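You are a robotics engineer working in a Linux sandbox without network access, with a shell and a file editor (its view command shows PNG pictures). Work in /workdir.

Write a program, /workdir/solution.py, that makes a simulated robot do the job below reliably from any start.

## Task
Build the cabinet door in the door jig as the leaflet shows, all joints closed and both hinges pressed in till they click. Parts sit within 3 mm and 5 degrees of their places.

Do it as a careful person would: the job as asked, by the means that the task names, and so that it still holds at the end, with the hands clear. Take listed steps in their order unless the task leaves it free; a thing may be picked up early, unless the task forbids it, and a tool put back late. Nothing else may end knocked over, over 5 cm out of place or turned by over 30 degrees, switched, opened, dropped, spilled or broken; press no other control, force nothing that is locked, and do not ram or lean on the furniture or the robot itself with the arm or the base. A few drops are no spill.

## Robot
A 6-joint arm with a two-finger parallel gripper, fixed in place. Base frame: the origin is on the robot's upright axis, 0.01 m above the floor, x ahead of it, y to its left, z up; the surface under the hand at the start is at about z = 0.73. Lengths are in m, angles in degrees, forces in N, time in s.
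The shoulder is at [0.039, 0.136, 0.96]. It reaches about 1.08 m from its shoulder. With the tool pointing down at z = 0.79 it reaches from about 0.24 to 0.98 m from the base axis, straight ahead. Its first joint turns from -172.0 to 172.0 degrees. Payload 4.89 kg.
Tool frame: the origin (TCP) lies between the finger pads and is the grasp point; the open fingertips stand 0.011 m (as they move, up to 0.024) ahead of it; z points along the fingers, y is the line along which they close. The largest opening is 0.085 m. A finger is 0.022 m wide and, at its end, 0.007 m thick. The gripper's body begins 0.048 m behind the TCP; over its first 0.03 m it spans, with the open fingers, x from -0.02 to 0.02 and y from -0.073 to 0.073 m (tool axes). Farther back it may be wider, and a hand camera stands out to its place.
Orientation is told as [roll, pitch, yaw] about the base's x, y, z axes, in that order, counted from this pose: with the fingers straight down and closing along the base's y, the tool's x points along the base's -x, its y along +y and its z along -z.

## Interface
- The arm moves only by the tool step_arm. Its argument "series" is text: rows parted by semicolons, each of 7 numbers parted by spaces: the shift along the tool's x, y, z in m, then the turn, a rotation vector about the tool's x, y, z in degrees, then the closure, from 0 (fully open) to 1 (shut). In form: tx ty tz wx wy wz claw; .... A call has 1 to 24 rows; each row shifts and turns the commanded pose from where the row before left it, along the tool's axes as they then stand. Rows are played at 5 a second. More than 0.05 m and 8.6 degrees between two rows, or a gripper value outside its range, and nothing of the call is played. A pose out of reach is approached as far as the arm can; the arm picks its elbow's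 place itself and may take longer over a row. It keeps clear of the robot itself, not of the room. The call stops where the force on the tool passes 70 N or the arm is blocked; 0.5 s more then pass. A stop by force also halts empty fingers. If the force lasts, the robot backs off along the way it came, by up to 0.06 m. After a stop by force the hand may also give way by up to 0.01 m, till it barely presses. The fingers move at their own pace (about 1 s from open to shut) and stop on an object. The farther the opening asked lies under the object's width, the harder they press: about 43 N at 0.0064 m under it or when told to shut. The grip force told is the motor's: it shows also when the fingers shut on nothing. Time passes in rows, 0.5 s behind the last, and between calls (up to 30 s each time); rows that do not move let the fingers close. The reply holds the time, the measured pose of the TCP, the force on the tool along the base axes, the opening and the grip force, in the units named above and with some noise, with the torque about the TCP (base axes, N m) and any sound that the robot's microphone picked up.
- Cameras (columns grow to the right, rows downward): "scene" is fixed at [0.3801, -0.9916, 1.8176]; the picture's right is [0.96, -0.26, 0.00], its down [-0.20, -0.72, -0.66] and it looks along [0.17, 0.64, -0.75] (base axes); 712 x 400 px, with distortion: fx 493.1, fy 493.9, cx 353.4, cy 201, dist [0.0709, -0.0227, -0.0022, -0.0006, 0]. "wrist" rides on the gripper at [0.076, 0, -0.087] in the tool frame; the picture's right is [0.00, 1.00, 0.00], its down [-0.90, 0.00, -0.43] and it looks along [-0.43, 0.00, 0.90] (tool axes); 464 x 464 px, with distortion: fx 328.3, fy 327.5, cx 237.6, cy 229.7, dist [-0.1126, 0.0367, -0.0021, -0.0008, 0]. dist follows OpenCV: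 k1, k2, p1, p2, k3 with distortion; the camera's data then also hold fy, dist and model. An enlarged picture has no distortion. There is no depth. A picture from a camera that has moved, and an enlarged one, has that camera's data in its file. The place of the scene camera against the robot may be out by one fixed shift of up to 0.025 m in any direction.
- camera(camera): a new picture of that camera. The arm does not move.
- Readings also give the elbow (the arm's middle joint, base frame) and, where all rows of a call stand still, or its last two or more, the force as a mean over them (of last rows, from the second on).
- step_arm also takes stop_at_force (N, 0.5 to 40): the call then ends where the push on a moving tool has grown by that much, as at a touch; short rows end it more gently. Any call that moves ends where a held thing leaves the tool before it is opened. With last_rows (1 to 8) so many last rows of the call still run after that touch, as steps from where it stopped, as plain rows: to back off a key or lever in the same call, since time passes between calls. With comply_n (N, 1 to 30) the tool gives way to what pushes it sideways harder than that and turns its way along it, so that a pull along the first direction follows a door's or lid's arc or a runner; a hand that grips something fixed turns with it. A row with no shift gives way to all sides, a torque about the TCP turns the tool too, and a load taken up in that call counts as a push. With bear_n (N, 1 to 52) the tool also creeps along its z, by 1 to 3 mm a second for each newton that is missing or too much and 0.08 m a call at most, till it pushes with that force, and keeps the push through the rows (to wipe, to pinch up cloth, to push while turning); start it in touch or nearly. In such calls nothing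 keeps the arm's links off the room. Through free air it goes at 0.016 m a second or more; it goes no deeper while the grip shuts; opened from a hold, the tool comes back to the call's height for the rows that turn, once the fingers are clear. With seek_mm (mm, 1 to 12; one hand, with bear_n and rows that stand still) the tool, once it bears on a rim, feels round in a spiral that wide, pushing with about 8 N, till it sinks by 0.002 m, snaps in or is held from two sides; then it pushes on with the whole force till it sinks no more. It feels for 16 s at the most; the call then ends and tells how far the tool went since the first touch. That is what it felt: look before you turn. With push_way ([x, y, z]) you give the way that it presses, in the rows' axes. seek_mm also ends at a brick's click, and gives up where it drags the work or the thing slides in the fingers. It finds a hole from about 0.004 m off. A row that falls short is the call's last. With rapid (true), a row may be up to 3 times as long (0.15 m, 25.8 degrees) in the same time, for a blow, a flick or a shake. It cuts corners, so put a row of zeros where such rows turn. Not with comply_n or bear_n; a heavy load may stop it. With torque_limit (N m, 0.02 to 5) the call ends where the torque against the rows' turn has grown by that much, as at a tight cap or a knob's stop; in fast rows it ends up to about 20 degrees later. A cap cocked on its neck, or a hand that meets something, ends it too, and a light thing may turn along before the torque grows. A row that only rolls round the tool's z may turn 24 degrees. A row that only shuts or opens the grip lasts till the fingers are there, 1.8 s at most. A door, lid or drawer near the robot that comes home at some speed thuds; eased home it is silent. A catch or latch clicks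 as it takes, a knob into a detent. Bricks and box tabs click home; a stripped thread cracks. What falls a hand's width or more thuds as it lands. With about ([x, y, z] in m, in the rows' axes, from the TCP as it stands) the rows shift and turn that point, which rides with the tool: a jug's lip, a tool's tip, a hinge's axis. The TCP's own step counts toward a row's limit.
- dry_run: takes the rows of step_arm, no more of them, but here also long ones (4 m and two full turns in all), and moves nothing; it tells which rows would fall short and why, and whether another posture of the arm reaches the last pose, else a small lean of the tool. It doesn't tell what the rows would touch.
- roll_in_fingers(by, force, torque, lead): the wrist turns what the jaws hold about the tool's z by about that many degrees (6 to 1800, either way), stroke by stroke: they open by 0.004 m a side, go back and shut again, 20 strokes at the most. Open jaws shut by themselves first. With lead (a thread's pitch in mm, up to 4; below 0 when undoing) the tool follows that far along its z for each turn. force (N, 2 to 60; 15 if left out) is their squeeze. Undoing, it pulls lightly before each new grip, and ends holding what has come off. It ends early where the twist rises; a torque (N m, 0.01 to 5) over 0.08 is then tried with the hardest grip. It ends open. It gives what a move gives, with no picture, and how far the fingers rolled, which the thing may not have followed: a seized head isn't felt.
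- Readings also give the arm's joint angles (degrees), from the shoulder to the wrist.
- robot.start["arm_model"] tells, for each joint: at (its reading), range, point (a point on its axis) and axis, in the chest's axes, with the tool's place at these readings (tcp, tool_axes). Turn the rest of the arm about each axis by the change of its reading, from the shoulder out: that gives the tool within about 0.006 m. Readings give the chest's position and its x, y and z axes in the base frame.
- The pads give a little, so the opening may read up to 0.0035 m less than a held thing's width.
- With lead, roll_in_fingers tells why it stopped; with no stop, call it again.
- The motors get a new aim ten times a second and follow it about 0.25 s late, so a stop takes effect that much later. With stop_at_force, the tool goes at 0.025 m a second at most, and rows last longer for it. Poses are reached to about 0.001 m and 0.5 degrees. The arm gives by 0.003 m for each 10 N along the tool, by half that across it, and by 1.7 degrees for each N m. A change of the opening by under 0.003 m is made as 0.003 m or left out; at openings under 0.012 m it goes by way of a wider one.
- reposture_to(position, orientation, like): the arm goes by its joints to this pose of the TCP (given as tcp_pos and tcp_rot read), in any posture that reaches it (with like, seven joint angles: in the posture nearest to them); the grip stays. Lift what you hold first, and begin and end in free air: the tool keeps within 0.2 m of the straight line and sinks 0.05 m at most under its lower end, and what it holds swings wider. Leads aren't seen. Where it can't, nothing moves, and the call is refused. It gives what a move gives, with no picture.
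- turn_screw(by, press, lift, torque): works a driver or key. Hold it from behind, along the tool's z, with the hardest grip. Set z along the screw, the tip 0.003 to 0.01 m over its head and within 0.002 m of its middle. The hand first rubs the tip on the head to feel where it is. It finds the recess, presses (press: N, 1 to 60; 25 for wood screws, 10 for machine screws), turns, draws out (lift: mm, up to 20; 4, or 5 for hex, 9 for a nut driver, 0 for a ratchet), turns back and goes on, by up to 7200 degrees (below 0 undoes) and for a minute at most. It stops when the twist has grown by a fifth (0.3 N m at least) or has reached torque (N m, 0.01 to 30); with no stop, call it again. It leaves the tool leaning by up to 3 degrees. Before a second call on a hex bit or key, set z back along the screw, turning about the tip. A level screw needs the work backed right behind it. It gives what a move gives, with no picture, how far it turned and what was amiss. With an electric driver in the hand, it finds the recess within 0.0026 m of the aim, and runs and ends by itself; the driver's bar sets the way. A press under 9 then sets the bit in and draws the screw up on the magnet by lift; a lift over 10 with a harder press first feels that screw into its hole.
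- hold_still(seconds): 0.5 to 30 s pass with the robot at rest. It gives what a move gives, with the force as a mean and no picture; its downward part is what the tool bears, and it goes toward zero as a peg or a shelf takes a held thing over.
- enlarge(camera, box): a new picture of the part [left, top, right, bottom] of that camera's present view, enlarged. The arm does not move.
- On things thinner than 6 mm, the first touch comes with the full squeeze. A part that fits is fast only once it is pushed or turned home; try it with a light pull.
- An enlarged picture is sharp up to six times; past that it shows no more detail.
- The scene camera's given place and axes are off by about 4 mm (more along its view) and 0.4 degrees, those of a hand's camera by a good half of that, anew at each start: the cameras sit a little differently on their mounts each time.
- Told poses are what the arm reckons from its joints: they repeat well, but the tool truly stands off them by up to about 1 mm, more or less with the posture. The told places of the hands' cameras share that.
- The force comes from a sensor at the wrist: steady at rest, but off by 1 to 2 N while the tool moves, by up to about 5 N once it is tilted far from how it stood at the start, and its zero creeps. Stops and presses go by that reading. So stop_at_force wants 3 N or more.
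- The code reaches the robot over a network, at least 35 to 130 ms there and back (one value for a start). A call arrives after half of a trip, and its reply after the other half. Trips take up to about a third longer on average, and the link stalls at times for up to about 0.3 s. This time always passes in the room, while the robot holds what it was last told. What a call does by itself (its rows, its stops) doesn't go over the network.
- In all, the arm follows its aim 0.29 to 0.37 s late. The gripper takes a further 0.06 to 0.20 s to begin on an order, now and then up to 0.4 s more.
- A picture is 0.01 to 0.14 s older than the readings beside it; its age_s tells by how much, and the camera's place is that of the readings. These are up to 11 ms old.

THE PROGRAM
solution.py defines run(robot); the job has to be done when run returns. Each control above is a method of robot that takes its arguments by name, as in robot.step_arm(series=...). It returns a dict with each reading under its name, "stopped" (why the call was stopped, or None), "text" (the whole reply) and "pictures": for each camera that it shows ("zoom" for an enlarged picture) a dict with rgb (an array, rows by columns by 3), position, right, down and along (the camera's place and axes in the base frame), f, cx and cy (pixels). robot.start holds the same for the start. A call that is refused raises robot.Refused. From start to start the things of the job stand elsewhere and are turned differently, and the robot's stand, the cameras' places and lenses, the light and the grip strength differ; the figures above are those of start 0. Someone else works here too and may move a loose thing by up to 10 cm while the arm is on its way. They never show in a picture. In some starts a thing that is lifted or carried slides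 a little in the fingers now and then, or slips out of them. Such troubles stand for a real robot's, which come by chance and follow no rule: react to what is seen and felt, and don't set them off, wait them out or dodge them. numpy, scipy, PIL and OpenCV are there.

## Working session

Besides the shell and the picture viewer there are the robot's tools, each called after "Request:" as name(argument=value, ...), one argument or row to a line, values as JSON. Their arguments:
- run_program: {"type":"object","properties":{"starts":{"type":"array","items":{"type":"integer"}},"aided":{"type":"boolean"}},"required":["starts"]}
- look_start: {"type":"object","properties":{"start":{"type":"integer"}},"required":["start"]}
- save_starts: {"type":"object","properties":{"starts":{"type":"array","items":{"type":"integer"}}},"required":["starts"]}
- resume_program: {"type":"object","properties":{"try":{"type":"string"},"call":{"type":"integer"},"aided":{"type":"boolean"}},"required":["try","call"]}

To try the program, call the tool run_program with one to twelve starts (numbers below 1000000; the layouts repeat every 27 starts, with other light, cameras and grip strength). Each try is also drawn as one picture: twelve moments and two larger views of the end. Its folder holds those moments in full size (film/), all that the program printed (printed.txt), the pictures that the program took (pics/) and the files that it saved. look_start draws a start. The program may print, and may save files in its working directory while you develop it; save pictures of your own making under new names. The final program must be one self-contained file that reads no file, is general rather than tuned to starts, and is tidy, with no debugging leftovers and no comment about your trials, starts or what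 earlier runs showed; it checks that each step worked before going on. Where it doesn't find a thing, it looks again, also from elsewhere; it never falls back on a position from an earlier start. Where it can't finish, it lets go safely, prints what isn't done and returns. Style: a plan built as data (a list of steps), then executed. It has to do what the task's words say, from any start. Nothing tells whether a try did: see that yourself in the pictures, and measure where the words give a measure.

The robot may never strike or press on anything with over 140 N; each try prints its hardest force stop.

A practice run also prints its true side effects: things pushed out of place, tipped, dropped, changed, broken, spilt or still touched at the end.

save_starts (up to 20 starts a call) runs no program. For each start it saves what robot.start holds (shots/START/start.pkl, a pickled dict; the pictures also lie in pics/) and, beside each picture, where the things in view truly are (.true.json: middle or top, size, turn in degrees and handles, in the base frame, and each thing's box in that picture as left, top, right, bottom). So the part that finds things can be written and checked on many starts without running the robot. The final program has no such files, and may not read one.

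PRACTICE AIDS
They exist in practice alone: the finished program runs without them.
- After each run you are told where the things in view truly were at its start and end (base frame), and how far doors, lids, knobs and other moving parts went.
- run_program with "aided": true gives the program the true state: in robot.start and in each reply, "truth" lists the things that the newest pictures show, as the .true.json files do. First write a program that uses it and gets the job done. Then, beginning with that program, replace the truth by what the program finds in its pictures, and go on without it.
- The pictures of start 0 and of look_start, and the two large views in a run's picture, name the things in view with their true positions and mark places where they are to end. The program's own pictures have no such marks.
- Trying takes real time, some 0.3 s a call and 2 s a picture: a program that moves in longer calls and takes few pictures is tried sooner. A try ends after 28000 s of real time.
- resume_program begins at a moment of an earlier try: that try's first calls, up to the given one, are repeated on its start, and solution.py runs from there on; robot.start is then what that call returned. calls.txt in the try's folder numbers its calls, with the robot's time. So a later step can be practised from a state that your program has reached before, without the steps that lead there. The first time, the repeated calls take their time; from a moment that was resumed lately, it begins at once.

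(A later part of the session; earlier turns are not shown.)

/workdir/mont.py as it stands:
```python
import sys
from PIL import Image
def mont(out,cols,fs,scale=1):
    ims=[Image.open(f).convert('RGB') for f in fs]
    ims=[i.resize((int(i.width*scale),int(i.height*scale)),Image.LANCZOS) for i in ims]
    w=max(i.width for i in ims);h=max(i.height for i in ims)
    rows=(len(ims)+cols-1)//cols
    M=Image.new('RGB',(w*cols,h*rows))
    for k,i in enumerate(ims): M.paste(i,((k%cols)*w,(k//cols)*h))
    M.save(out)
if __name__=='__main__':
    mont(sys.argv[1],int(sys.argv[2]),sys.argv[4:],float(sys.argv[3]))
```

```bash
cd /workdir && cat src/c_parts.py | sed -n 1,180p
```

```text
# ---------------------------------------------------------------- the kit (mm)

PALE, YELLOW, GREEN, GREY = range(4)


def rectangle(x, y, z):
    return [(x[0], y[0], z), (x[1], y[0], z), (x[1], y[1], z), (x[0], y[1], z)]


def jig_shape():
    solids = [block(440, 90, (-12, 0))]
    for end in (1, -1):
        foot, top = end * np.array([195.8, 213.8]), end * np.array([198.8, 210.8])
        solids.append(layers((foot, 55.8, 0), (foot, 55.8, 25), (top, 55.8, 28)))
        for side in (1, -1):
            run, foot, top = (end * 85, end * 195), side * np.array([9.9, 27.9]), side * np.array([12.9, 24.9])
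            solids.append(layers((run, foot, 0), (run, foot, 25), (run, top, 28)))
    return Shape("door jig", YELLOW, solids, [(LABEL, Z)], spacing=6)


def stile_shape(name, groove_side, cups=()):
    """Two walls and, between them, the back, the groove's floor from mortise to mortise and the ends."""
    core = [(390, (-25, 1))] + [(np.multiply(x, end), z) for end in (1, -1)
                                for x, z in (((11.5, 153.5), (1, 16)), ((186.5, 195), (1, 25)))]
    solids = [block(390, (3.55, 9.5), 50), block(390, (-9.5, -3.55), 50)]
    solids += [block(x, 7.1, np.multiply(z, groove_side)) for x, z in core]
    outlines = []
    for x in cups:
        outlines += [(ring(x, -9.5, 2.5, 35.4), -Y)] + [(ring(x + d, -9.5, -3.5, 8.8, 10), -Y) for d in (-24, 24)]
    return Shape(name, PALE, solids, outlines, [] if cups else [Z])


def rail_shape(name, width, grooves):
    tenon = width - 18
    core = (-width / 2 if grooves == 1 else -tenon / 2, tenon / 2)
    solids = [block(width, (3.55, 9.5), 144), block(width, (-9.5, -3.55), 144), block(core, 19, 144),
              layers((tenon - 3, 3.6, -94), (tenon, 6.35, -91.5), (tenon, 6.35, 91.5), (tenon - 3, 3.6, 94))]
    return Shape(name, PALE, solids, twins=[X] if grooves == 1 else [X, Y, Z], spacing=3.5)


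def hinge_shape():
    rim = ((12.9, 18.7), (29.6, 3), (30.9, 0.5), (30.9, -11), (29.9, -13), (27.9, -14))
    flange = [(side * x, y, z) for side in (1, -1) for y in (-1.7, 0) for x, z in rim]
    arm = [(side * x, y, z) for side in (1, -1) for y in (-62.6, -11.7)
           for x, z in ((7.5, 1.5), (8.75, 2.7), (8.75, 14.2), (7.5, 15.4))]
    cup = ring(0, 0, 0, 34.6) + ring(0, 8.8, 0, 34.6) + ring(0, 11.3, 0, 30.6)
    dowels = [ring(x, 0, -6, 7.6, 15) + ring(x, 8, -6, 7.6, 15) + ring(x, 10, -6, 5.2, 15) for x in (-24, 24)]
    solids = [Solid(corners) for corners in (arm, flange, cup, *dowels)] + [block(12.5, (-12.5, -1.7), (0.2, 11.2))]
    return Shape("cup hinge", GREY, solids, spacing=2.5)


CUPS = (105, -105)
LABEL = rectangle((-65, 65), (-42, -26), 0)
JIG = jig_shape()
PLAIN_STILE = stile_shape("plain stile", 1)
HINGE_STILE = stile_shape("hinge stile", -1, cups=CUPS)
END_RAIL = rail_shape("end rail", 50, grooves=1)
CENTER_RAIL = rail_shape("center rail", 40, grooves=2)
SLAT = Shape("slat", GREEN, [layers((136, 3, -19.75), (139, 6, -17.25), (139, 6, 17.25), (136, 3, 19.75))],
             twins=[X, Y, Z], spacing=3.5)
HINGE = hinge_shape()
RAIL_BLOCK = Shape("rail block", YELLOW, [block(90, 220, 32)], twins=[Z], spacing=6)
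SLAT_BLOCK = Shape("slat block", YELLOW, [block(90, 300, 22)], twins=[Z], spacing=6)
RACK_SLOTS = [shift(0, (36 * i - 126) * MM, 18.75 * MM) for i in range(8)]
SLAT_ROW = Shape("row of slats", GREEN, [Solid(apply(slot, SLAT.corners) / MM) for slot in RACK_SLOTS],
                 twins=[Z], spacing=6)
LEAFLET = Shape("leaflet", GREY, [block(420, 326, 3)], spacing=12)


def laid(shape, rotation, lift=0.0):
    """The pose with this rotation in which the shape's lowest point is at the height lift."""
    return shift(z=lift - apply(rotation, shape.corners)[:, 2].min()) @ rotation


def on_face(normal):
    """A rotation that turns this outward normal down."""
    return pose(Rotation.align_vectors([-Z], [normal])[0].as_matrix())


@functools.lru_cache(maxsize=None)
def resting_poses(shape):
    """The ways in which the shape can lie on a level top."""
    if shape is LEAFLET:
        return [laid(shape, turn(X, 54))]
    if shape is SLAT_ROW:
        return resting_poses(SLAT_BLOCK)
    if shape is HINGE:
        planes = ConvexHull(shape.corners).equations[:, :3]
        rough = [(0, -0.28, -0.96), Y, (0, -0.05, 1), (0.68, -0.1, 0.72), (-0.68, -0.1, 0.72)]
        faces = [planes[(planes @ normal).argmax()] for normal in rough]
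    else:
        faces = {END_RAIL: [Y, X, -X], CENTER_RAIL: [Y, X], SLAT: [-Z, Y], PLAIN_STILE: [-Z, Y, Z],
                 HINGE_STILE: [Y, -Y, -Z, Z]}.get(shape, [-Z])
    return [laid(shape, on_face(normal)) for normal in faces]


def usual_poses(shape):
    return resting_poses(shape)[:1]


@functools.lru_cache(maxsize=None)
def lying_poses(shape):
    """The resting poses, and those lying on other things or leaning on low ones."""
    poses = resting_poses(shape) + [shift(z=11 * MM) @ T for T in resting_poses(shape)]
    if shape is not HINGE:
        slopes = np.degrees(np.arcsin(np.array([16, 33, 52, 73]) * MM / (2 * shape.radius)))
        poses += [slanted(shape, 0, 0, lift) for lift in (19, 30, 39)]
        poses += [slanted(shape, 0, roll, 0) for roll in (18, 36, 60)]
        poses += [slanted(shape, slope, 0, 0) for slope in slopes]
        poses += [slanted(shape, 1.5 * slope, 0, 12) for slope in slopes[:2]]
    return poses


def slanted(shape, slope, roll, lift):
    """A board lying on its face, rolled about its length, with one end raised and all lifted (mm)."""
    long, across = (Z, X) if shape in (END_RAIL, CENTER_RAIL) else (X, Z)
    return laid(shape, on_face(Y) @ turn(across, slope) @ turn(long, roll), lift * MM)


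def tippings(shape, place):
    """A lying pose, then the poses from which a board falls into it: raised about either of its long edges."""
    size, down = np.ptp(shape.corners, axis=0), -place[2, :3]
    long = np.eye(3)[size.argmax()]
    yield place
    for side in (1, -1) if shape is not HINGE and abs(down[1]) > 0.9 else ():
        edge = shift(*(down + side * np.cross(long, down)) * size / 2)
        yield place @ edge @ turn(long, -55 * side) @ inv(edge)


@functools.lru_cache(maxsize=None)
def fallen_poses(shape):
    """Further poses in which a part may come to rest after a fall."""
    if shape is HINGE:
        changes = [(X, 0, 20), (X, 0, 31), (X, 0, 39), *itertools.product((X, Y), (20, -20), [0])]
        return [laid(shape, turn(axis, tilt) @ T, lift * MM)
                for T in resting_poses(shape) for axis, tilt, lift in changes]
    slopes = np.degrees(np.arcsin(np.array([0, 14, 28, 42, 60, 85, 110]) * MM / (2 * shape.radius)))
    rolls = range(-180, 180, 30) if shape is HINGE_STILE else range(-90, 91, 30 if shape is PLAIN_STILE else 18)
    return [slanted(shape, slope, roll, lift) for roll in rolls
            for lift, count in ((0, 7), (12, 3), (22, 2)) for slope in slopes[:count]]


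KIT = {JIG: 1, PLAIN_STILE: 1, HINGE_STILE: 1, END_RAIL: 2, CENTER_RAIL: 1, HINGE: 2,
       SLAT: 8, SLAT_BLOCK: 1, RAIL_BLOCK: 1, LEAFLET: 1}

# A part goes into its seat along a way, over a stroke (mm) from its first touch at the joints (mm, by the
# seats that receive it). The hand may let go of it where no more than the coast (mm) is left.
Seat = namedtuple("Seat", "name shape pose way stroke coast joints")


def seats():
    yield Seat("jig", JIG, np.eye(4), -Z, 0, 0, {})
    yield Seat("plain stile", PLAIN_STILE, shift(z=0.025), -Z, 28, 0, {"jig": (0, 0, 28)})
    for name, shape, x in (("center", CENTER_RAIL, 0), ("left", END_RAIL, -170), ("right", END_RAIL, 170)):
        place = shift(x * MM, 0, 0.122) @ turn(Z, 180 * (x > 0))
        yield Seat(f"{name} rail", shape, place, -Z, 22, 0, {"plain stile": (x, 0, 50)})
    for bay, side in (("left", -1), ("right", 1)):
        joints = {f"{bay} rail": (side * 152, 0, 216), "center rail": (side * 13, 0, 216)}
        for i, foot in enumerate(41 + 39.5 * np.arange(4)):
            place = shift(side * 0.0825, 0, (foot + 19.75) * MM)
            yield Seat(f"{bay} slat {i + 1}", SLAT, place, -Z, 216 - foot, 182 - foot, joints)
    tenons = {"left rail": (-170, 0, 216), "center rail": (0, 0, 216), "right rail": (170, 0, 216)}
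    yield Seat("hinge stile", HINGE_STILE, shift(z=0.219), -Z, 22, 17, tenons)
    for name, x in zip(("right hinge", "left hinge"), CUPS):
        yield Seat(name, HINGE, shift(x * MM, -0.0095, 0.2215), Y, 11.3, 0, {"hinge stile": (x, -9.5, 221.5)})


SEATS = {seat.name: seat for seat in seats()}

# Where a stile that lies on the wrong side is set down to be gripped anew: leaning on the jig's front,
# or on the rails with its cups to the back.
HEEL = shift(0, 9.5 * MM, -25 * MM)
DETOURS = {PLAIN_STILE: [SEATS["plain stile"]._replace(pose=shift(y=-42.3 * MM) @ turn(X, -30) @ inv(HEEL), stroke=4)],
           HINGE_STILE: [SEATS["hinge stile"]._replace(pose=SEATS["hinge stile"].pose @ turn(Z, 180))]}
# How closing fingers may rock a leaning part about its foot.
ROCKING = {PLAIN_STILE: [heel @ turn(X, 16) @ inv(heel) for heel in (HEEL, turn(Z, 180) @ HEEL)]}
# For parts that look nearly the same from both edges: the turn that brings X onto the grooved edge.
GROOVES = {END_RAIL: np.eye(4), PLAIN_STILE: turn(Y, -90), HINGE_STILE: turn(Y, 90)}
```

```bash
cd /workdir && cat src/i_grips.py; cat pc.py; sed -n 860,880p runs/051_start1005/calls.txt | cut -c1-150
```

```text
# ---------------------------------------------------------------- grips

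Grip = namedtuple("Grip", "tool width inward cost")


def pinches(middle, size, closing, inward, offsets, tilts, depths):
    """Grips on a bar (mm), each with the tool's pose in the part's frame.

    The fingers close along one of the bar's axes and come in along another, tilted about the first.
    Offsets along the third axis, tilts and depths come as {value: cost}.
    """
    width, lengthwise = np.abs(closing) @ size * MM, np.abs(np.cross(closing, inward))
    grips = []
    for offset, tilt, depth, side in itertools.product(offsets, tilts, depths, (1, -1)):
        sine, cosine = np.sin(np.radians(tilt)), np.cos(np.radians(tilt))
        along = cosine * inward + sine * lengthwise
        tip = middle + offset * lengthwise + (depth - 11 * abs(sine) - np.abs(inward) @ size / 2) * inward
        axes = np.c_[np.cross(side * closing, along), side * closing, along]
        tool = pose(axes, tip * MM - finger_reach(width) * along)
        grips.append(Grip(tool, width, inward, offsets[offset] + tilts[tilt] + depths[depth]))
    return grips


def remembered(goal_for):
    """The same function of a grip, but working each answer out only once."""
    known = {}
    return lambda grip: known[id(grip)] if id(grip) in known else known.setdefault(id(grip), goal_for(grip))


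def either_way(costs):
    return {sign * value: cost for value, cost in costs.items() for sign in (1, -1)}


@functools.lru_cache(maxsize=None)
def grips_for(shape):
    """All grips on the shape, the best first."""
    origin, grips = np.zeros(3), []
    for way in (1, -1):
        if shape in (PLAIN_STILE, HINGE_STILE):
            size, tilts = (390, 19, 50), either_way({0: 0, 20: 1})
            grips += pinches(origin, size, Y, way * Z, either_way({30: 0, 0: 1, 50: 2}), tilts, {22: 0, 14: 1})
            grips += pinches(origin, size, Z, way * Y, either_way({0: 0, 30: 0.2, 50: 2}), tilts, {12: 0})
        elif shape in (END_RAIL, CENTER_RAIL):
            size = (np.ptp(shape.corners[:, 0]) / MM, 19, 144)
            offsets = either_way({0: 0, 20: 0.2, 40: 0.8, 58: 2})
            tilts = either_way({45: 0, 30: 0.1, 15: 0.2, 0: 0.2, 60: 1})
            grips += pinches(origin, size, X, way * Y, offsets, tilts, {16.5: 0, 12: 2, 7: 5, 5: 7})
            grips += pinches(origin, size, Y, way * X, offsets, tilts, {28: 0, 16: 1.5})
        elif shape is SLAT:
            size = (139, 6, 39.5)
            offsets, tilts = either_way({0: 0, 20: 2, 40: 5, 56: 7}), either_way({0: 0, 25: 3})
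            grips += pinches(origin, size, Y, way * Z, offsets, tilts, {16: 0, 11: 1})
            offsets, tilts = either_way({0: 0, 20: 0.5, 38: 2}), either_way({0: 0, 12: 1, 25: 2})
            grips += pinches(origin, size, Z, way * Y, offsets, tilts, {11: 0, 4.5: 1})
            for closing in (Y, Z):
                grips += pinches(origin, size, closing, way * X, {0: 8}, either_way({0: 0, 35: 0}), {22: 0})
        else:
            arm, size = np.array([0, -37, 8.5]), (17.5, 51, 13.9)
            tilts = {45: 0, 30: 0.5, 60: 0.5, 15: 1, 0: 1.5, -15: 2, -30: 2.5, -45: 3}
            grips += pinches(arm, size, X, way * Z, {10: 0, 0: 0.5, -10: 1.5}, tilts, {16: 0, 12: 1})
    if shape is HINGE:
        grips += pinches(arm, size, X, Y, {0: 0}, either_way({0: 1, 20: 0.5, 40: 0}), {32: 0})
    return sorted(grips, key=lambda grip: grip.cost)


# pc.py RUN cols scale call call ... -> t/a.png montage of the pictures taken by these calls
import sys,glob,subprocess,re
run=sys.argv[1]
calls=[int(l.split()[0]) for l in open(f'runs/{run}/calls.txt') if 'enlarge' in l]
pics=sorted(glob.glob(f'runs/{run}/pics/*_zoom.png'),key=lambda p:int(re.findall(r'(\d+)_zoom',p)[0]))
m=dict(zip(calls[len(calls)-len(pics):],pics)); want=[]
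for a in sys.argv[4:]:
    r=[int(x) for x in a.split('-')]; want+=[c for c in range(r[0],r[-1]+1) if c in m]
print(want,len(calls),len(pics)); subprocess.run(['python3','mont.py','t/a.png',sys.argv[2],sys.argv[3]]+[m[c] for c in want])
860 1977.1 s step_arm
861 1977.2 s enlarge
862 1977.4 s enlarge
863 1981.9 s step_arm
864 1982.0 s enlarge
865 1982.1 s enlarge
866 2008.5 s step_arm
867 2013.1 s step_arm
868 2014.5 s step_arm
869 2015.9 s step_arm
870 2017.3 s step_arm
871 2021.7 s step_arm
872 2023.0 s step_arm
873 2024.9 s step_arm
874 2026.9 s step_arm
875 2027.0 s enlarge
876 2027.1 s enlarge
877 2031.4 s step_arm
878 2031.5 s enlarge
879 2031.6 s enlarge
880 2033.2 s step_arm
```

```bash
cd /workdir && python3 pc.py 051_start1005 4 0.8 861-865
```

```text
[861, 862, 864, 865] 673 485
```

View /workdir/t/a.png

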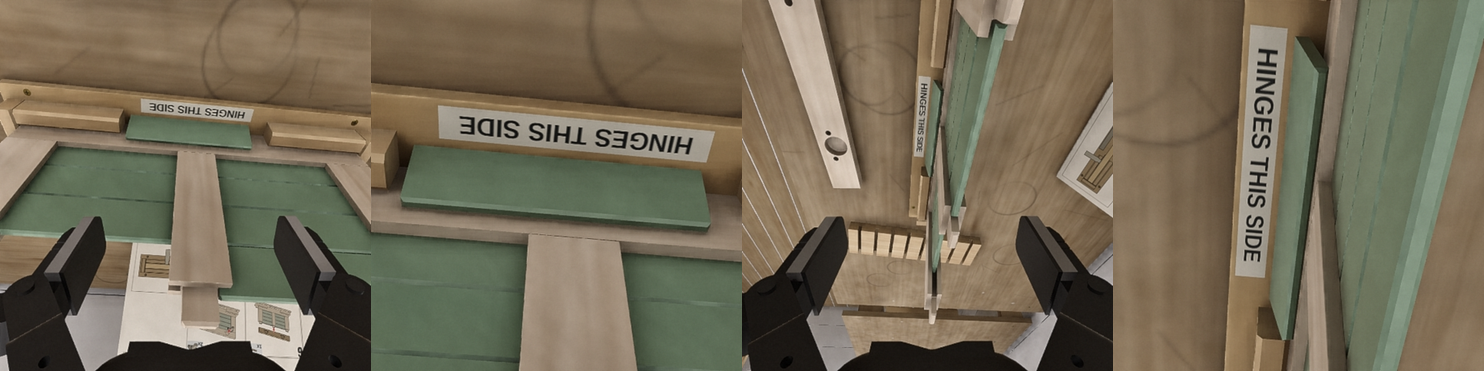

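```bash
cd /workdir && sed -n 70,183p src/d_arm.py; cat dev_run.py; cat resume.txt; ls runs/051_start1005/*.pkl | tr '\n' ' ' | cut -c1-900
```

```text
        """The frames of the shoulder, the elbow, the first and the last wrist joint, and the tool."""
        shoulder = moved(turn(Z, q[0]) @ turn(Y, q[1]), self.shoulder)
        elbow = shoulder @ shift(z=self.upper) @ turn(Y, q[2])
        first = elbow @ shift(z=self.fore) @ turn(Y, -q[3])
        last = first @ shift(self.wrist, self.offset) @ turn(X, 90 - q[4])
        return shoulder, elbow, first, last, last @ shift(z=-self.hand) @ tool_down(-q[5])

    def tool(self, q):
        return self.frames(q)[-1]

    def balls(self, q):
        """Middles and radii of balls that cover the arm's links."""
        _, elbow, first, last, _ = self.frames(q)
        links = [(elbow, (0, 0, 0), (0, 0.14, 0), 3), (elbow, (0, 0.007, 0.06), (0, 0.007, self.fore - 0.03), 9),
                 (first, (0, -0.02, 0), (0, 0.1, 0), 5), (first, (-0.025, self.offset, 0), (0.07, self.offset, 0), 4),
                 (last, (0, 0, 0.025), (0, 0, -0.065), 4)]
        middles = np.vstack([apply(frame, np.linspace(*run)) for frame, *run in links])
        return middles, np.r_[[0.07] * 3, [0.052] * 11, [0.045] * 11]


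class Arm:
    """Plays tool poses as rows and keeps track of the commanded pose."""

    def __init__(self, robot):
        self.robot = robot
        self.kinematics = Kinematics(robot.start)
        self.reading = robot.start
        self.aim = self.at
        self.opening = self.gap
        self.heard = ""

    @property
    def at(self):
        rotation = Rotation.from_euler("xyz", self.reading["tcp_rot"], degrees=True).as_matrix()
        return pose(rotation * [-1, 1, -1], self.reading["tcp_pos"])

    @property
    def gap(self):
        return self.reading["finger_gap"]

    @property
    def force(self):
        return np.array(self.reading["ft_force"])

    @property
    def torque(self):
        return np.array(self.reading["wrist_torque"])

    @property
    def angles(self):
        return np.delete(self.reading["joint angles"], 2)

    def play(self, poses, rest=0, **options):
        """Go through the poses, one a row, then rest for some rows. True if nothing stopped the arm."""
        poses = list(poses) + [poses[-1]] * rest
        closure = np.clip(1 - self.opening / OPEN, 0, 1)
        for first in range(0, len(poses), 24):
            rows, way = [], [self.aim]
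            for T in poses[first:first + 24]:
                step = untwist(inv(way[-1]) @ T)
                move, spin = step[:3].round(4), np.degrees(step[3:]).round(1)
                rows.append(" ".join(f"{v:.4f}" for v in (*move, *spin, closure)))
                way.append(way[-1] @ twist(np.r_[move, np.radians(spin)]))
            self.reading = self.robot.step_arm(series="; ".join(rows), **options)
            self.heard += self.reading["text"]
            self.aim = way[-1]
            halted = bool(self.reading["stopped"]) or "out of reach" in self.reading["text"]
            if halted:
                self.aim = self._nearest(way)
            distance, angle = apart(self.aim, self.at)
            slack = np.linalg.norm(self.force) / 10 + (0 if rest > 1 and first + 24 >= len(poses) else 0.5)
            if distance > (0.9 + 4 * slack) * MM or angle > 0.6 + 1.5 * slack:
                self.aim = self.at
            if halted:
                return False
        return True

    def _nearest(self, way):
        here = self.at
        fine = [way[0]] + [T for a, b in zip(way, way[1:]) for T in line(a, b, 0.3 * MM, 0.2)]
        return min(fine, key=lambda T: np.dot(apart(T, here), (1, MM)))

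    def go(self, T, step=0.04, rest=0, **options):
        return self.play(line(self.aim, T, step), rest, **options)

    def feed(self, way, legs, force):
        """Go along a way by legs of (length, step) in mm. False if the push grew by the force before the end."""
        counts = [(length, round(length / step)) for length, step in legs]
        gone = np.cumsum([length / count for length, count in counts for _ in range(count)])
        return self.play([moved(self.aim, way * length * MM) for length in gone], stop_at_force=force)

    def wait(self, rows=2):
        self.play([self.aim] * rows)

    def set_opening(self, gap):
        self.opening = gap
        self.wait(2)

    def settle(self, T, points, way, tolerance):
        """Bring these points of the tool frame where pose T puts them, most exactly across a way.

        The arm drops very small changes of its aim, so each try comes in from a step aside on all axes.
        """
        correction = np.zeros(6)
        for attempt in range(7):
            aim = T @ twist(correction)
            aside = moved(pose(turn(np.ones(3), 1.2)[:3, :3] @ aim[:3, :3], aim[:3, 3]), np.array([-2.5, 2.5, 3]) * MM)
            self.play(line(self.aim, aside, 0.02) + [aside, aim], rest=3)
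            miss = np.linalg.norm((apply(self.at, points) - apply(T, points)) * (1 - 0.7 * np.abs(way)), axis=1).max()
            if miss < tolerance * (1 + attempt / 5):
                return
            correction += 0.5 * untwist(inv(self.at) @ T)


import os,sys
def _wrap(cls,name,show):
    f=getattr(cls,name)
    def g(s,*a,**k):
        t0=time.process_time(); r=f(s,*a,**k); log(' ',name,show(s,r,*a),'cpu %.0f'%(time.process_time()-t0)); return r
    setattr(cls,name,g)
_wrap(Builder,'next_move',lambda s,r,seat:f'{r[0].shape.name} {r[1] and (fmt(r[1].tool),r[1].gap,r[1].vector.round(3))}' if not isinstance(r[1],Hold) else f'{r[0].shape.name} seat={r[2] and (r[2] is seat or fmt(r[2].pose))} cost {r[1].cost:.1f} grip {fmt(r[1].grip.tool)} open {r[1].opening*1e3:.0f} rock {apart(r[1].rock,np.eye(4))[1]:.0f}')
_wrap(Builder,'refresh',lambda s,r,t:f'{t.shape.name} {fmt(t.pose)} {verr(t)}')
_wrap(Builder,'take',lambda s,r,t,h:f'gap {s.arm.gap*1e3:.1f}/{h.grip.width*1e3:.1f}')
_wrap(Builder,'line_up',lambda s,r,seat,n:f'goal {fmt(inv(s.jig.pose@seat.pose)@r)} at {fmt(inv(s.jig.pose@seat.pose)@s.held.place(s.arm.at))}')
_wrap(Builder,'lower',lambda s,r,seat,n:f'{r} {door(s,s.held)} {dforce(s)}')
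_wrap(Builder,'press',lambda s,r,seat,n:f'{r} {door(s,s.held)} {dforce(s)}')
_wrap(Builder,'inspect',lambda s,r,t:f'{t.seat and t.seat.name} {r} {truth(s,{"slat":"door slat"}.get(t.shape.name,t.shape.name))}')
_JS=[]
for _n in ('joint_support','topmost'):
    def _g(s,*a,_f=getattr(Eye,_n)): _JS.append(_f(s,*a)); return _JS[-1]
    setattr(Eye,_n,_g)
_sj=Builder.sight_joined
def sj(s,t,seat,side):
    _JS.clear(); r=_sj(s,t,seat,side); log('  joined',seat.name,r[0],'home %.2f else %.2f'%(_JS[0],max(_JS[2:]))); return r
Builder.sight_joined=sj
_gt=Eye.groove_true
def gt(s,t,*a):
    r=_gt(s,t,*a); log('  groove',t.shape.name,'%.2f'%r); return r
Eye.groove_true=gt
_wrap(Builder,'find_missing',lambda s,r,v,*p:f'{r} {[(t.shape.name,verr(t)) for t in s.things[-1:]]}')
_wrap(Builder,'touch_down',lambda s,r,*v:f'tip {(s.arm.at[2,3]-finger_reach(s.arm.gap)-s.level)*1e3:.1f} F {s.arm.force}')
_wrap(Builder,'put_down',lambda s,r,p:fmt(p))
_wrap(Builder,'survey',lambda s,r:f'{versus(s)} {fmt(s.eye.mount)} {s.level:.4f} {fmt(s.jig.pose)} side {fmt(inv(camera_pose(s.robot.start["pictures"]["scene"]))@s.side_camera)}')
_wrap(Arm,'feed',lambda s,r,*a:f'{r} {fmt(s.at)} F {s.force} T {s.torque}')
_print=print
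def print(*a,**k):
    if not k and sys.exc_info()[0] not in (None,Setback,GiveUp): log(traceback.format_exc())
    if not k: log('PRINT',*a); a=(f'[{_N[0]}]',)+a
    _print(*a,**k)
_carry=carry_out
_rec=Builder.recover
def rec(s):
    check(s,'recover'); _rec(s); pickle.dump(state(s),open(f'rec{_N[0]}.pkl','wb'))
Builder.recover=rec
def carry_out(b,step,tries):
    if step.action is Builder.__mro__[2].survey or step.title.startswith('find'):
        if b.things: return True
        step=step._replace(action=Builder.survey)
    elif step.arguments and b.seated(step.arguments[0]) and _RES: return True
    else: check(b,step.title)
    if _RES:
        _RES[0]-=1
        if _RES[0]<0: return True
    log('STEP',step.title,'t=%.0f'%b.arm.reading['time'])
    try: return _carry(b,step,tries)
    finally:
        if step.title.startswith('find'): pickle.dump(dict(views=_VIEWS,start=b.robot.start,truth=_TRUTH,state=state(b)),open('survey.pkl','wb'))
        _VIEWS.clear()
_run=run; _RES=[]
def run(robot):
    global Builder
    if 'arm_model' in robot.start and robot.start['time']<0.01: b=Builder(Spy(robot))
    else:
        L=[l.split() for l in open('/workdir/resume.txt') if l.strip()]
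        p,n=min(L,key=lambda l:np.linalg.norm(pickle.load(open('/workdir/runs/'+l[0],'rb'))['aim'][:3,3]-robot.start['tcp_pos']))
        b=resumed(robot,p); _RES.append(int(n))
        if b.last_seen is not None: b.recover()
    B=Builder; init=B.__init__
    B.__init__=lambda s,r:setattr(s,'__dict__',b.__dict__)
    try: _run(robot)
    except Exception: log(traceback.format_exc()); print('ERR',traceback.format_exc()[-300:])
    if b.jig: check(b,'end')
050_start1005/ck376.pkl 7
050_start1005/ck715.pkl 2
runs/051_start1005/ck1003.pkl runs/051_start1005/ck1034.pkl runs/051_start1005/ck1065.pkl runs/051_start1005/ck1096.pkl runs/051_start1005/ck1127.pkl runs/051_start1005/ck1159.pkl runs/051_start1005/ck1191.pkl runs/051_start1005/ck1222.pkl runs/051_start1005/ck1254.pkl runs/051_start1005/ck1285.pkl runs/051_start1005/ck1317.pkl runs/051_start1005/ck1358.pkl runs/051_start1005/ck1389.pkl runs/051_start1005/ck1420.pkl runs/051_start1005/ck1451.pkl runs/051_start1005/ck1482.pkl runs/051_start1005/ck376.pkl runs/051_start1005/ck388.pkl runs/051_start1005/ck434.pkl runs/051_start1005/ck465.pkl runs/051_start1005/ck507.pkl runs/051_start1005/ck619.pkl runs/051_start1005/ck658.pkl runs/051_start1005/ck672.pkl runs/051_start1005/ck725.pkl runs/051_start1005/ck765.pkl runs/051_start1005/ck803.pkl runs/051_start1005/ck859.pkl runs/051_start1005/ck879.pkl runs/051_start1005/ck910.pkl runs/051_start
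```

```bash
cd /workdir && cat src/h_bench.py
```

```text
# ---------------------------------------------------------------- the bench

COARSE = (8, 7, 6, 5, 4, 3, 2.5, 2, 1.5)
FINE = (3, 2.5, 2, 1.5, 1, 0.8, 0.6, 0.5)
FIXED = spread(1e-4, 1e-5)
STANDING = spread((10, 10, 0.4), (0.1, 0.1, 6))
PARTS = PLAIN_STILE, HINGE_STILE, END_RAIL, CENTER_RAIL, SLAT, HINGE
FURNITURE = JIG, RAIL_BLOCK, SLAT_BLOCK, SLAT_ROW
SIDE_STAND = -1
BENCH_AREA = (0.33, -0.9), (1.25, 0.72)
WORK_SPACE = block(300, 1150, 2)
# Where the hand camera looks to cover the bench: x, y, and the tool's yaw and pitch.
SWEEP = ([(0.62, y, 0, 8) for y in (0.34, 0.08, -0.18, -0.44)]
         + [(0.83, y, 0, -6) for y in (-0.44, -0.18, 0.08, 0.34)]
         + [(0.7, y, 75, -4) for y in (0.38, 0.16, -0.06, -0.3)]
         + [(0.72, y, -85, -4) for y in (-0.5, -0.26, -0.02, 0.22)]
         + [(0.72, y, -160, -4) for y in (0.1, -0.14)])
# Each search: the shapes, how many guesses to try, the kinds of posture and perhaps a range of yaws.
FIRST_SEARCHES = [*[([shape], 5, [usual_poses]) for shape in (HINGE_STILE, PLAIN_STILE, JIG, RAIL_BLOCK)],
                  ([LEAFLET], 16, [usual_poses], (-135, -45)),
                  ([HINGE_STILE, PLAIN_STILE], 10, [lying_poses]),
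                  ([END_RAIL, CENTER_RAIL], 10, [lying_poses]),
                  ([HINGE], 20, [lying_poses])]
SEARCHES_AFTER_A_FALL = [([shape], 16, [resting_poses, lying_poses, fallen_poses]) for shape in PARTS]


def bench_colour(views):
    return np.median(np.vstack([view.rgb[view.clear][::7] for view in views]), axis=0)


def believable(shape):
    """The likeness from which a thing counts as seen."""
    return {HINGE: 0.42, SLAT: 0.42, SLAT_ROW: 0.35, JIG: 0.3, LEAFLET: 0.15}.get(shape, 0.5)


def gazing(point, distance, yaw, pitch):
    """The tool pose that has the point amid the part of the picture that the fingers leave free."""
    camera = tool_down(yaw, pitch) @ CAMERA
    ray = unit(camera[:3, 2] - 0.2 * camera[:3, 1])
    return pose(camera[:3, :3], point - distance * ray) @ inv(CAMERA)


class Bench:
    """What stands where, and the looking and travelling that keep this knowledge fresh."""

    def __init__(self, robot):
        self.robot, self.arm, self.eye = robot, Arm(robot), Eye()
        self.things, self.refuted, self.false_leads, self.level = [], [], 0, 0.8
        self.side_camera = camera_pose(robot.start["pictures"]["scene"])
        self.tint = self.side_tint = self.jig = self.area = self.grip = self.last_seen = None
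        self.stands = itertools.count()

    def all(self, *shapes):
        return [thing for thing in self.things if thing.shape in shapes]

    def loose(self, *shapes):
        return [thing for thing in self.all(*shapes) if thing.seat is None]

    def others(self, thing):
        return [other for other in self.things if other is not thing]

    @property
    def held(self):
        return next((thing for thing in self.things if thing.held), None)

    def room(self, without=(), extra=()):
        things = [thing for thing in self.things if not thing.held and thing not in without]
        return Room(self.arm.kinematics, self.level, things + list(extra))

    def overhang(self, points):
        """How far these points stand out of the area that is known to be bench."""
        return (points[:, :2] @ self.area[:, :2].T + self.area[:, 2]).max()

    def check_hold(self):
        if "left the tool" in self.arm.reading["text"]:
            self.arm.wait(4)
        if self.held and self.arm.gap < self.grip.width * 0.6 - 1.5 * MM:
            self.lose(self.held, "slipped out of the fingers")

    def risk(self, poses):
        """Grows with the chance that the held part, falling on this way, would end off the bench or behind the jig."""
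        track = np.array([apply(T, self.held.middle) for T in poses])
        bounce = 0.015 + 0.4 * np.abs(track[:, 2] - self.level)
        edge = np.array([self.overhang(point[None]) for point in track]) - 0.06
        along, behind, _ = apply(inv(self.jig.pose), track).T
        over_jig = ramp(behind / bounce, -1, 1) * ramp(np.abs(along), 0.4, 0.2)
        return np.sum(bounce + np.exp(edge / bounce) + 0.4 * over_jig)

    def travel(self, goal):
        """Go to a tool pose by a free way: a short one, or with a part in the hand one of little risk."""
        arm, thing = self.arm, self.held
        load, cost, count = (boxes_of(thing), self.risk, 10) if thing else (None, len, 1)
        ways = self.room().routes(arm.aim, goal, arm.gap, load, cost, count)
        if not ways:
            raise Setback("there is no free way for the arm")
        way = ways[0]
        if thing:
            way = min(ways, key=self.risk)
            way = [between(arm.aim, way[0], 0.35), *way[:-1], between([arm.aim, *way][-2], goal, 0.65), goal]
        arrived = arm.play(way, rest=2)
        self.check_hold()
        if not arrived:
            raise Setback(f"the arm was stopped on its way ({arm.reading['stopped']})")

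    def stand_clear(self):
        self.travel(moved(tool_down(), (0.42, 0.15, 1.15)))

    # ---- pictures

    def frame(self, name, camera, points, border):
        """The box of a camera's picture that holds these points, with a border of some pixels."""
        lens = self.robot.start["pictures"][name]
        size = np.array(lens["rgb"].shape[1::-1])
        local = apply(inv(camera), points)
        flat = np.clip(local[:, :2] / np.maximum(local[:, 2:], 0.02), -0.56 * size / lens["f"], 0.56 * size / lens["f"])
        square = (flat ** 2).sum(1, keepdims=True)
        stretch = 1 + lens["dist"][0] * square + lens["dist"][1] * square ** 2
        pixels = lens["f"] * flat * stretch + (lens["cx"], lens["cy"])
        half = size * np.clip(((np.ptp(pixels, axis=0) / 2 + border) / size).max(), 1 / 12, 1 / 2)
        middle = np.clip((pixels.min(0) + pixels.max(0)) / 2, half, size - half)
        return [int(v) for v in (*(middle - half), *(middle + half))]

    def snap(self, *subjects):
        """Views of the hand camera: the whole picture, and one enlarged on each set of points that it shows."""
        def view_of(box):
            view = HandView(self.robot.enlarge(camera="wrist", box=box)["pictures"]["zoom"], stand, self.arm.gap)
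            if self.tint is not None:
                view.develop(self.tint)
            return view

        stand, side = next(self.stands), len(self.robot.start["pictures"]["wrist"]["rgb"])
        whole = view_of([0, 0, side, side])
        camera = self.eye.camera(whole)
        frames = [self.frame("wrist", camera, points, 14) for points in subjects
                  if np.abs(whole.project(apply(inv(camera), points.mean(0))) - whole.centre).max() < side / 2]
        return [whole] + [view_of(box) for box in frames if box[2] - box[0] < 0.82 * side]

    def side_view(self, points):
        """A view of the fixed camera, enlarged on these points."""
        arm, box = self.arm, self.frame("scene", self.side_camera, points, 14)
        view = SideView(self.robot.enlarge(camera="scene", box=box)["pictures"]["zoom"], SIDE_STAND, arm.gap,
                        self.side_camera, arm.at, arm.kinematics.balls(arm.angles))
        if self.side_tint is None:
            self.side_tint = bench_colour([view])
        view.develop(self.side_tint)
        return view

    def sweep(self, turned=0):
        """Views of the whole bench from high above."""
        self.arm.opening = OPEN
        views = []
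        for x, y, yaw, pitch in SWEEP:
            tool = gazing((x, y, 0.74), 0.43, yaw + turned, pitch)
            if self.room().clearance(tool, OPEN) > 0.01:
                self.travel(tool)
                views += self.snap()
        return views

    def stands_for(self, thing, count, distance, sides=()):
        """Tool poses that show the thing from well apart, if possible also from the given sides."""
        room, options = self.room(), []
        marks = apply(thing.pose, evenly(thing.shape.skin, 30))
        others = [(inv(other.pose), other) for other in self.things
                  if other is not thing and np.linalg.norm(other.middle - thing.middle) < other.shape.radius + distance]
        for yaw, pitch in itertools.product(range(-150, 151, 30), (22, 5, -15, -32)[:3 + bool(len(sides))]):
            for reach in (distance, distance + 0.08, distance + 0.16):
                tool = gazing(thing.middle, reach, yaw, pitch)
                eye = (tool @ CAMERA)[:3, 3]
                ray = unit(thing.middle - eye)
                if room.clearance(tool, OPEN) > 0.02:
                    hidden = np.zeros(len(marks), bool)
                    for back, other in others:
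                        hidden |= other.shape.hides(apply(back, eye), apply(back, marks))
                    drawback = 2 * hidden.mean() + 2 * (reach - distance)
                    options.append((tool, ray, drawback, self.arm.kinematics.angles(tool)))
                    break
        chosen, rays, q = [], [], self.arm.angles
        for side in [*sides, *[np.zeros(3)] * count][:min(count, len(options))]:
            def cost(option):
                parted = min([np.linalg.norm(option[1] - ray) for ray in rays], default=0)
                return option[2] + 2 * option[1] @ side - 2 * min(parted, 0.75) + np.abs(option[3] - q).max() / 250
            tool, ray, _, q = options.pop(min(range(len(options)), key=lambda i: cost(options[i])))
            chosen.append(tool)
            rays.append(ray)
        return chosen

    def look_at(self, thing, count=2, distance=0.25, sides=(), enlarged=True):
        stands, views = self.stands_for(thing, count, distance, sides), []
        while stands:
            turns = [np.abs(self.arm.kinematics.angles(tool) - self.arm.angles).max() for tool in stands]
            self.travel(stands.pop(int(np.argmin(turns))))
            if self.arm.gap < OPEN - 2 * MM:
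                self.arm.set_opening(OPEN)
            views += self.snap(*[thing.corners] * enlarged)
        return views

    # ---- finding

    def showing(self, thing, views, scene, least=0.15, most=8):
        """Those views that show the thing best, and at least this share of it."""
        def shown(view):
            share = self.eye.unhidden(view, thing, marks, scene).mean()
            return (share > least) * share / np.linalg.norm(self.eye.camera(view)[:3, 3] - thing.middle)

        marks = evenly(thing.shape.skin, 40)
        shares = [shown(view) for view in views]
        return [views[i] for i in np.argsort(shares)[::-1][:most] if shares[i] > 0]

    def sunk(self, thing, instead):
        """How deep the thing would lie in others or in the bench; an end that juts out over its edge may dip."""
        room, lowest = self.room(without=[instead, *self.all(LEAFLET)]), thing.corners[[thing.corners[:, 2].argmin()]]
        depth = -box_gap(boxes_of(thing), room.all)
        if self.area is not None and self.overhang(lowest) > 0:
            return max(min(depth, 0), -box_gap(boxes_of(thing), room.things))
        return depth

    def fitted(self, shape, place, views, reaches=COARSE, instead=None, leeway=spread(10, 6)):
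        """A thing fitted from this pose, and its likeness.

        That fades inside another thing. It counts less in mid-air, and for a hinge stile that hides its cups.
        """
        thing, scene = Thing(shape, place), self.others(instead)
        views, wanted = self.showing(thing, views, scene), np.clip(len(views), 1, 3)
        self.eye.fit([thing], views, scene, reaches, {thing: STANDING if shape in FURNITURE else leeway})
        sunk = self.sunk(thing, instead)
        doubled = any(other.shape is shape and mismatch(shape, other.pose, thing.pose) < 5 * MM for other in scene)
        outside = ramp(sunk - overlap_allowed(shape), 5 * MM, 0)
        if doubled or not outside:
            return thing, 0.0
        afloat = sunk < -4 * MM and shape in PARTS
        blank = shape is HINGE_STILE and thing.pose[2, 1] > 0.5
        credit = outside * min(1, len(views) / wanted) * 0.75 ** afloat * 0.8 ** blank
        return thing, self.eye.likeness(thing, views, scene) * credit

    def polished(self, thing, likeness, views, instead=None):
        """A part's doubtful fit, or a clearly better one that starts with the part rolled about its length."""
        shape = thing.shape
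        if shape not in PARTS or not 0.25 < likeness < 0.72:
            return thing, likeness
        long = np.eye(3)[np.ptp(shape.corners, axis=0).argmax()]
        rolled = [self.fitted(shape, thing.pose @ turn(long, angle), views, COARSE + FINE[4:], instead)
                  for angle in (12, -12, 24, -24)]
        best = max(rolled, key=lambda pair: pair[1])
        return best if best[1] > likeness + 0.08 else (thing, likeness)

    def likeliest(self, evidence, views, shapes, count, postures, yaws=(0, 360)):
        """The thing of these shapes that the views bear out best, or None. Poses once refuted count less."""
        def merit(pair):
            thing, likeness = pair
            return likeness * 0.8 ** sum(shape is thing.shape and mismatch(shape, place, thing.pose) < 8 * MM
                                         for shape, place in self.refuted)

        tried = [self.fitted(shape, T, views) for shape in shapes if shape in self.missing()
                 for poses_of in postures for T in evidence.guesses(shape, count, poses_of(shape), yaws)]
        best = max((self.polished(*pair, views) for pair in sorted(tried, key=merit)[-3:]), key=merit, default=None)
        return best[0] if best and merit(best) > believable(best[0].shape) else None

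    def evidence(self, views, patch):
        evidence = Evidence(self.eye, views, *patch, self.level)
        for thing in self.things:
            if thing.seat is None or thing.shape is PLAIN_STILE:
                evidence.erase(thing)
        return evidence

    def find_level(self, views):
        """The bench's height and, roughly, the camera's seat, from the hinge stile that lies flat on the bench."""
        postures = [shift(z=lift) @ resting_poses(HINGE_STILE)[0] for lift in np.arange(0, 0.07, Evidence.LAYER)]
        tried = []
        for place in Evidence(self.eye, views, *BENCH_AREA, 0.705, 17).guesses(HINGE_STILE, 4, postures):
            for end_for_end in (0, 180):
                eye, stile = Eye(), Thing(HINGE_STILE, place @ turn(Y, end_for_end))
                eye.fit([stile], views, [], (12, 12, 10) + COARSE, {stile: spread(10, (0.3, 6, 0.3))}, learn_mount=True)
                tried.append((eye.likeness(stile, views, []), eye, stile))
        likeness, eye, stile = max(tried, key=lambda item: item[0], default=(0, None, None))
        if likeness < believable(HINGE_STILE):
            raise Setback("the bench was not found")
        self.eye, self.level = eye, stile.middle[2] - 9.5 * MM

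    def missing(self):
        shapes = [shape for shape, count in KIT.items() if len(self.all(shape)) < count]
        return shapes + [SLAT_ROW] * (SLAT_BLOCK in shapes)

    def add_rack(self, row, views):
        """Add the slat block and its slats. The row found may be out by a slot: its end slats tell."""
        def ends_seen(place):
            return min(self.fitted(SLAT, place @ RACK_SLOTS[i], views, COARSE[3:])[1] for i in (0, -1))

        place = max((row.pose @ shift(y=slots * 36 * MM) for slots in (0, 1, -1)), key=ends_seen)
        self.things += [Thing(SLAT_BLOCK, place)] + [Thing(SLAT, place @ slot) for slot in RACK_SLOTS]

    def find_missing(self, views, patch=BENCH_AREA):
        """Add what the views show of the things not found yet. Returns the names of needed ones still missing."""
        evidence = self.evidence(views, patch)
        if row := self.likeliest(evidence, views, [SLAT_ROW], 8, [resting_poses]):
            self.add_rack(row, views)
        for search in SEARCHES_AFTER_A_FALL if self.jig else FIRST_SEARCHES + SEARCHES_AFTER_A_FALL:
            while thing := self.likeliest(evidence, views, *search):
                self.things.append(thing)
                evidence.erase(thing)
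        return [shape.name for shape in self.missing() if shape not in (LEAFLET, RAIL_BLOCK, SLAT_ROW)]

    def forget_moved(self, views):
        """Forget the loose things that the views ought to show and do not."""
        for thing in self.loose(*PARTS, RAIL_BLOCK):
            if len(self.showing(thing, views, self.others(thing), least=0.6)) > 1:
                if self.fitted(thing.shape, thing.pose, views, FINE, instead=thing)[1] < 0.5 * believable(thing.shape):
                    self.things.remove(thing)

    def lose(self, thing, why):
        """Strike a part off, to be looked for again about where it was."""
        self.things.remove(thing)
        self.last_seen = apply(thing.place(self.arm.at), thing.shape.middle)
        raise Setback(f"the {thing.shape.name} {why}")

    def find_again(self):
        """Look for lost parts: round where one was last seen, unless that keeps misleading, then all over."""
        spot = Thing(HINGE, shift(*self.last_seen[:2], self.level + 0.02))
        near = spot.middle[:2] - 0.2, spot.middle[:2] + 0.2
        looks = [lambda: self.look_at(spot, 5, 0.36, enlarged=False), self.sweep, lambda: self.sweep(turned=35)]
        for look in looks[max(0, self.false_leads - 1) % len(looks):]:
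            views = look()
            self.find_missing(views)
            self.forget_moved(views)
            missing = self.find_missing(views) and self.find_missing(views, near)
            if not missing:
                self.last_seen = None
                return
        raise GiveUp("not found again: " + ", ".join(missing))

    def orient_jig(self, views):
        """Turn the jig's frame so that its label, which marks the hinge side, lies toward -Y."""
        strip = np.array([(x, y, 0) for x in range(-62, 63, 4) for y in (-40, -28)]) * MM

        def whiteness(T):
            shares = [np.zeros(5)]
            for view in views:
                pixels = view.project(apply(inv(self.eye.camera(view)) @ T, strip))
                shares.append(sample(view.colours, pixels[None])[0, view.shows(pixels), GREY])
            return np.concatenate(shares).mean()

        self.jig.pose = max((self.jig.pose, self.jig.pose @ turn(Z, 180)), key=whiteness)

    def calibrate(self, views):
        """Learn the camera's seat and the bench's height from the large things, seen from all round."""
        large = self.all(JIG, PLAIN_STILE, HINGE_STILE, RAIL_BLOCK, END_RAIL, CENTER_RAIL)
        self.eye.fit(large, views, self.things, FINE, learn_mount=True)
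        feet = [2 * thing.middle[2] - np.sort(thing.corners[:, 2])[-4:].mean()
                for thing in self.all(PLAIN_STILE, HINGE_STILE, RAIL_BLOCK)]
        self.level = float(np.median(feet))
        self.jig.pose = shift(*self.jig.pose[:2, 3], self.level + 12 * MM) @ turn(Z, heading(self.jig.pose[:3, 0]))
        self.eye.fit([self.jig], views, self.things, FINE, {self.jig: spread((2, 2, 0.05), (0.01, 0.01, 1))})
        slats = self.all(SLAT)
        self.eye.fit(slats, views, self.things, COARSE[3:], {slat: spread((4, 1, 1), 0.3) for slat in slats})

    def calibrate_side(self):
        """Learn where the fixed camera truly stands, from the things that the hand camera has found."""
        marks = self.all(JIG, PLAIN_STILE, HINGE_STILE, RAIL_BLOCK, END_RAIL, CENTER_RAIL) + self.all(SLAT)[::3]
        fixed = dict.fromkeys(marks, FIXED)

        def tried(camera, views, reaches):
            for view in views:
                view.told = camera
            camera = camera @ self.eye.fit(marks, views, self.things, reaches, fixed, sway=spread(12, 0.4))[SIDE_STAND]
            for view in views:
                view.told = camera
            return np.mean([self.eye.support(mark, views, self.things) for mark in marks]), camera

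        def searched(views, step, count, reaches):
            offsets = itertools.product(step * (np.arange(count) - count // 2), repeat=2)
            results = [tried(self.side_camera @ shift(x, y), views, reaches) for x, y in offsets]
            return max(results, key=lambda pair: pair[0])[1]

        subjects = [JIG, HINGE_STILE], [JIG], [HINGE_STILE, PLAIN_STILE], [SLAT], [RAIL_BLOCK, CENTER_RAIL]
        wide, *close = [self.side_view(np.vstack([thing.corners for thing in self.all(*shapes)]))
                        for shapes in subjects]
        self.side_camera = searched([wide], 15 * MM, 5, (12, 10, 8, 6, 4, 3))
        self.side_camera = searched(close, 6 * MM, 5, COARSE[1:7])
        self.side_camera = searched(close, 0, 1, FINE)

    def identify(self, views):
        self.tint = bench_colour(views)
        for view in views:
            view.develop(self.tint)
        self.find_level(views)
        return self.find_missing(views)

    def survey(self):
        """Find the jig and every part."""
        self.things, self.level = [], 0.8
        views = self.sweep()
        if self.identify(views):
            views += self.sweep(turned=35)
            if missing := self.find_missing(views):
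                raise Setback("not found: " + ", ".join(missing))
        self.jig, = self.all(JIG)
        self.jig.seat = SEATS["jig"]
        along = self.jig.pose[:3, 0]
        ends = [apply(self.jig.pose, block((end * 70, end * 220), (-110, 45), (0, 30)).corners) for end in (1, -1)]
        stands = self.stands_for(self.jig, 3, 0.34, (along, -along))
        for tool in sorted(stands, key=lambda T: -self.arm.kinematics.angles(T)[5]):
            self.travel(tool)
            views += self.snap(*ends)
        self.orient_jig(views)
        self.calibrate(views)
        self.stand_clear()
        self.calibrate_side()
        corners = np.vstack([thing.corners for thing in self.things] + [self.jig.middle + WORK_SPACE.corners])
        self.area = ConvexHull(corners[corners[:, 2] < self.level + 0.03, :2]).equations
```

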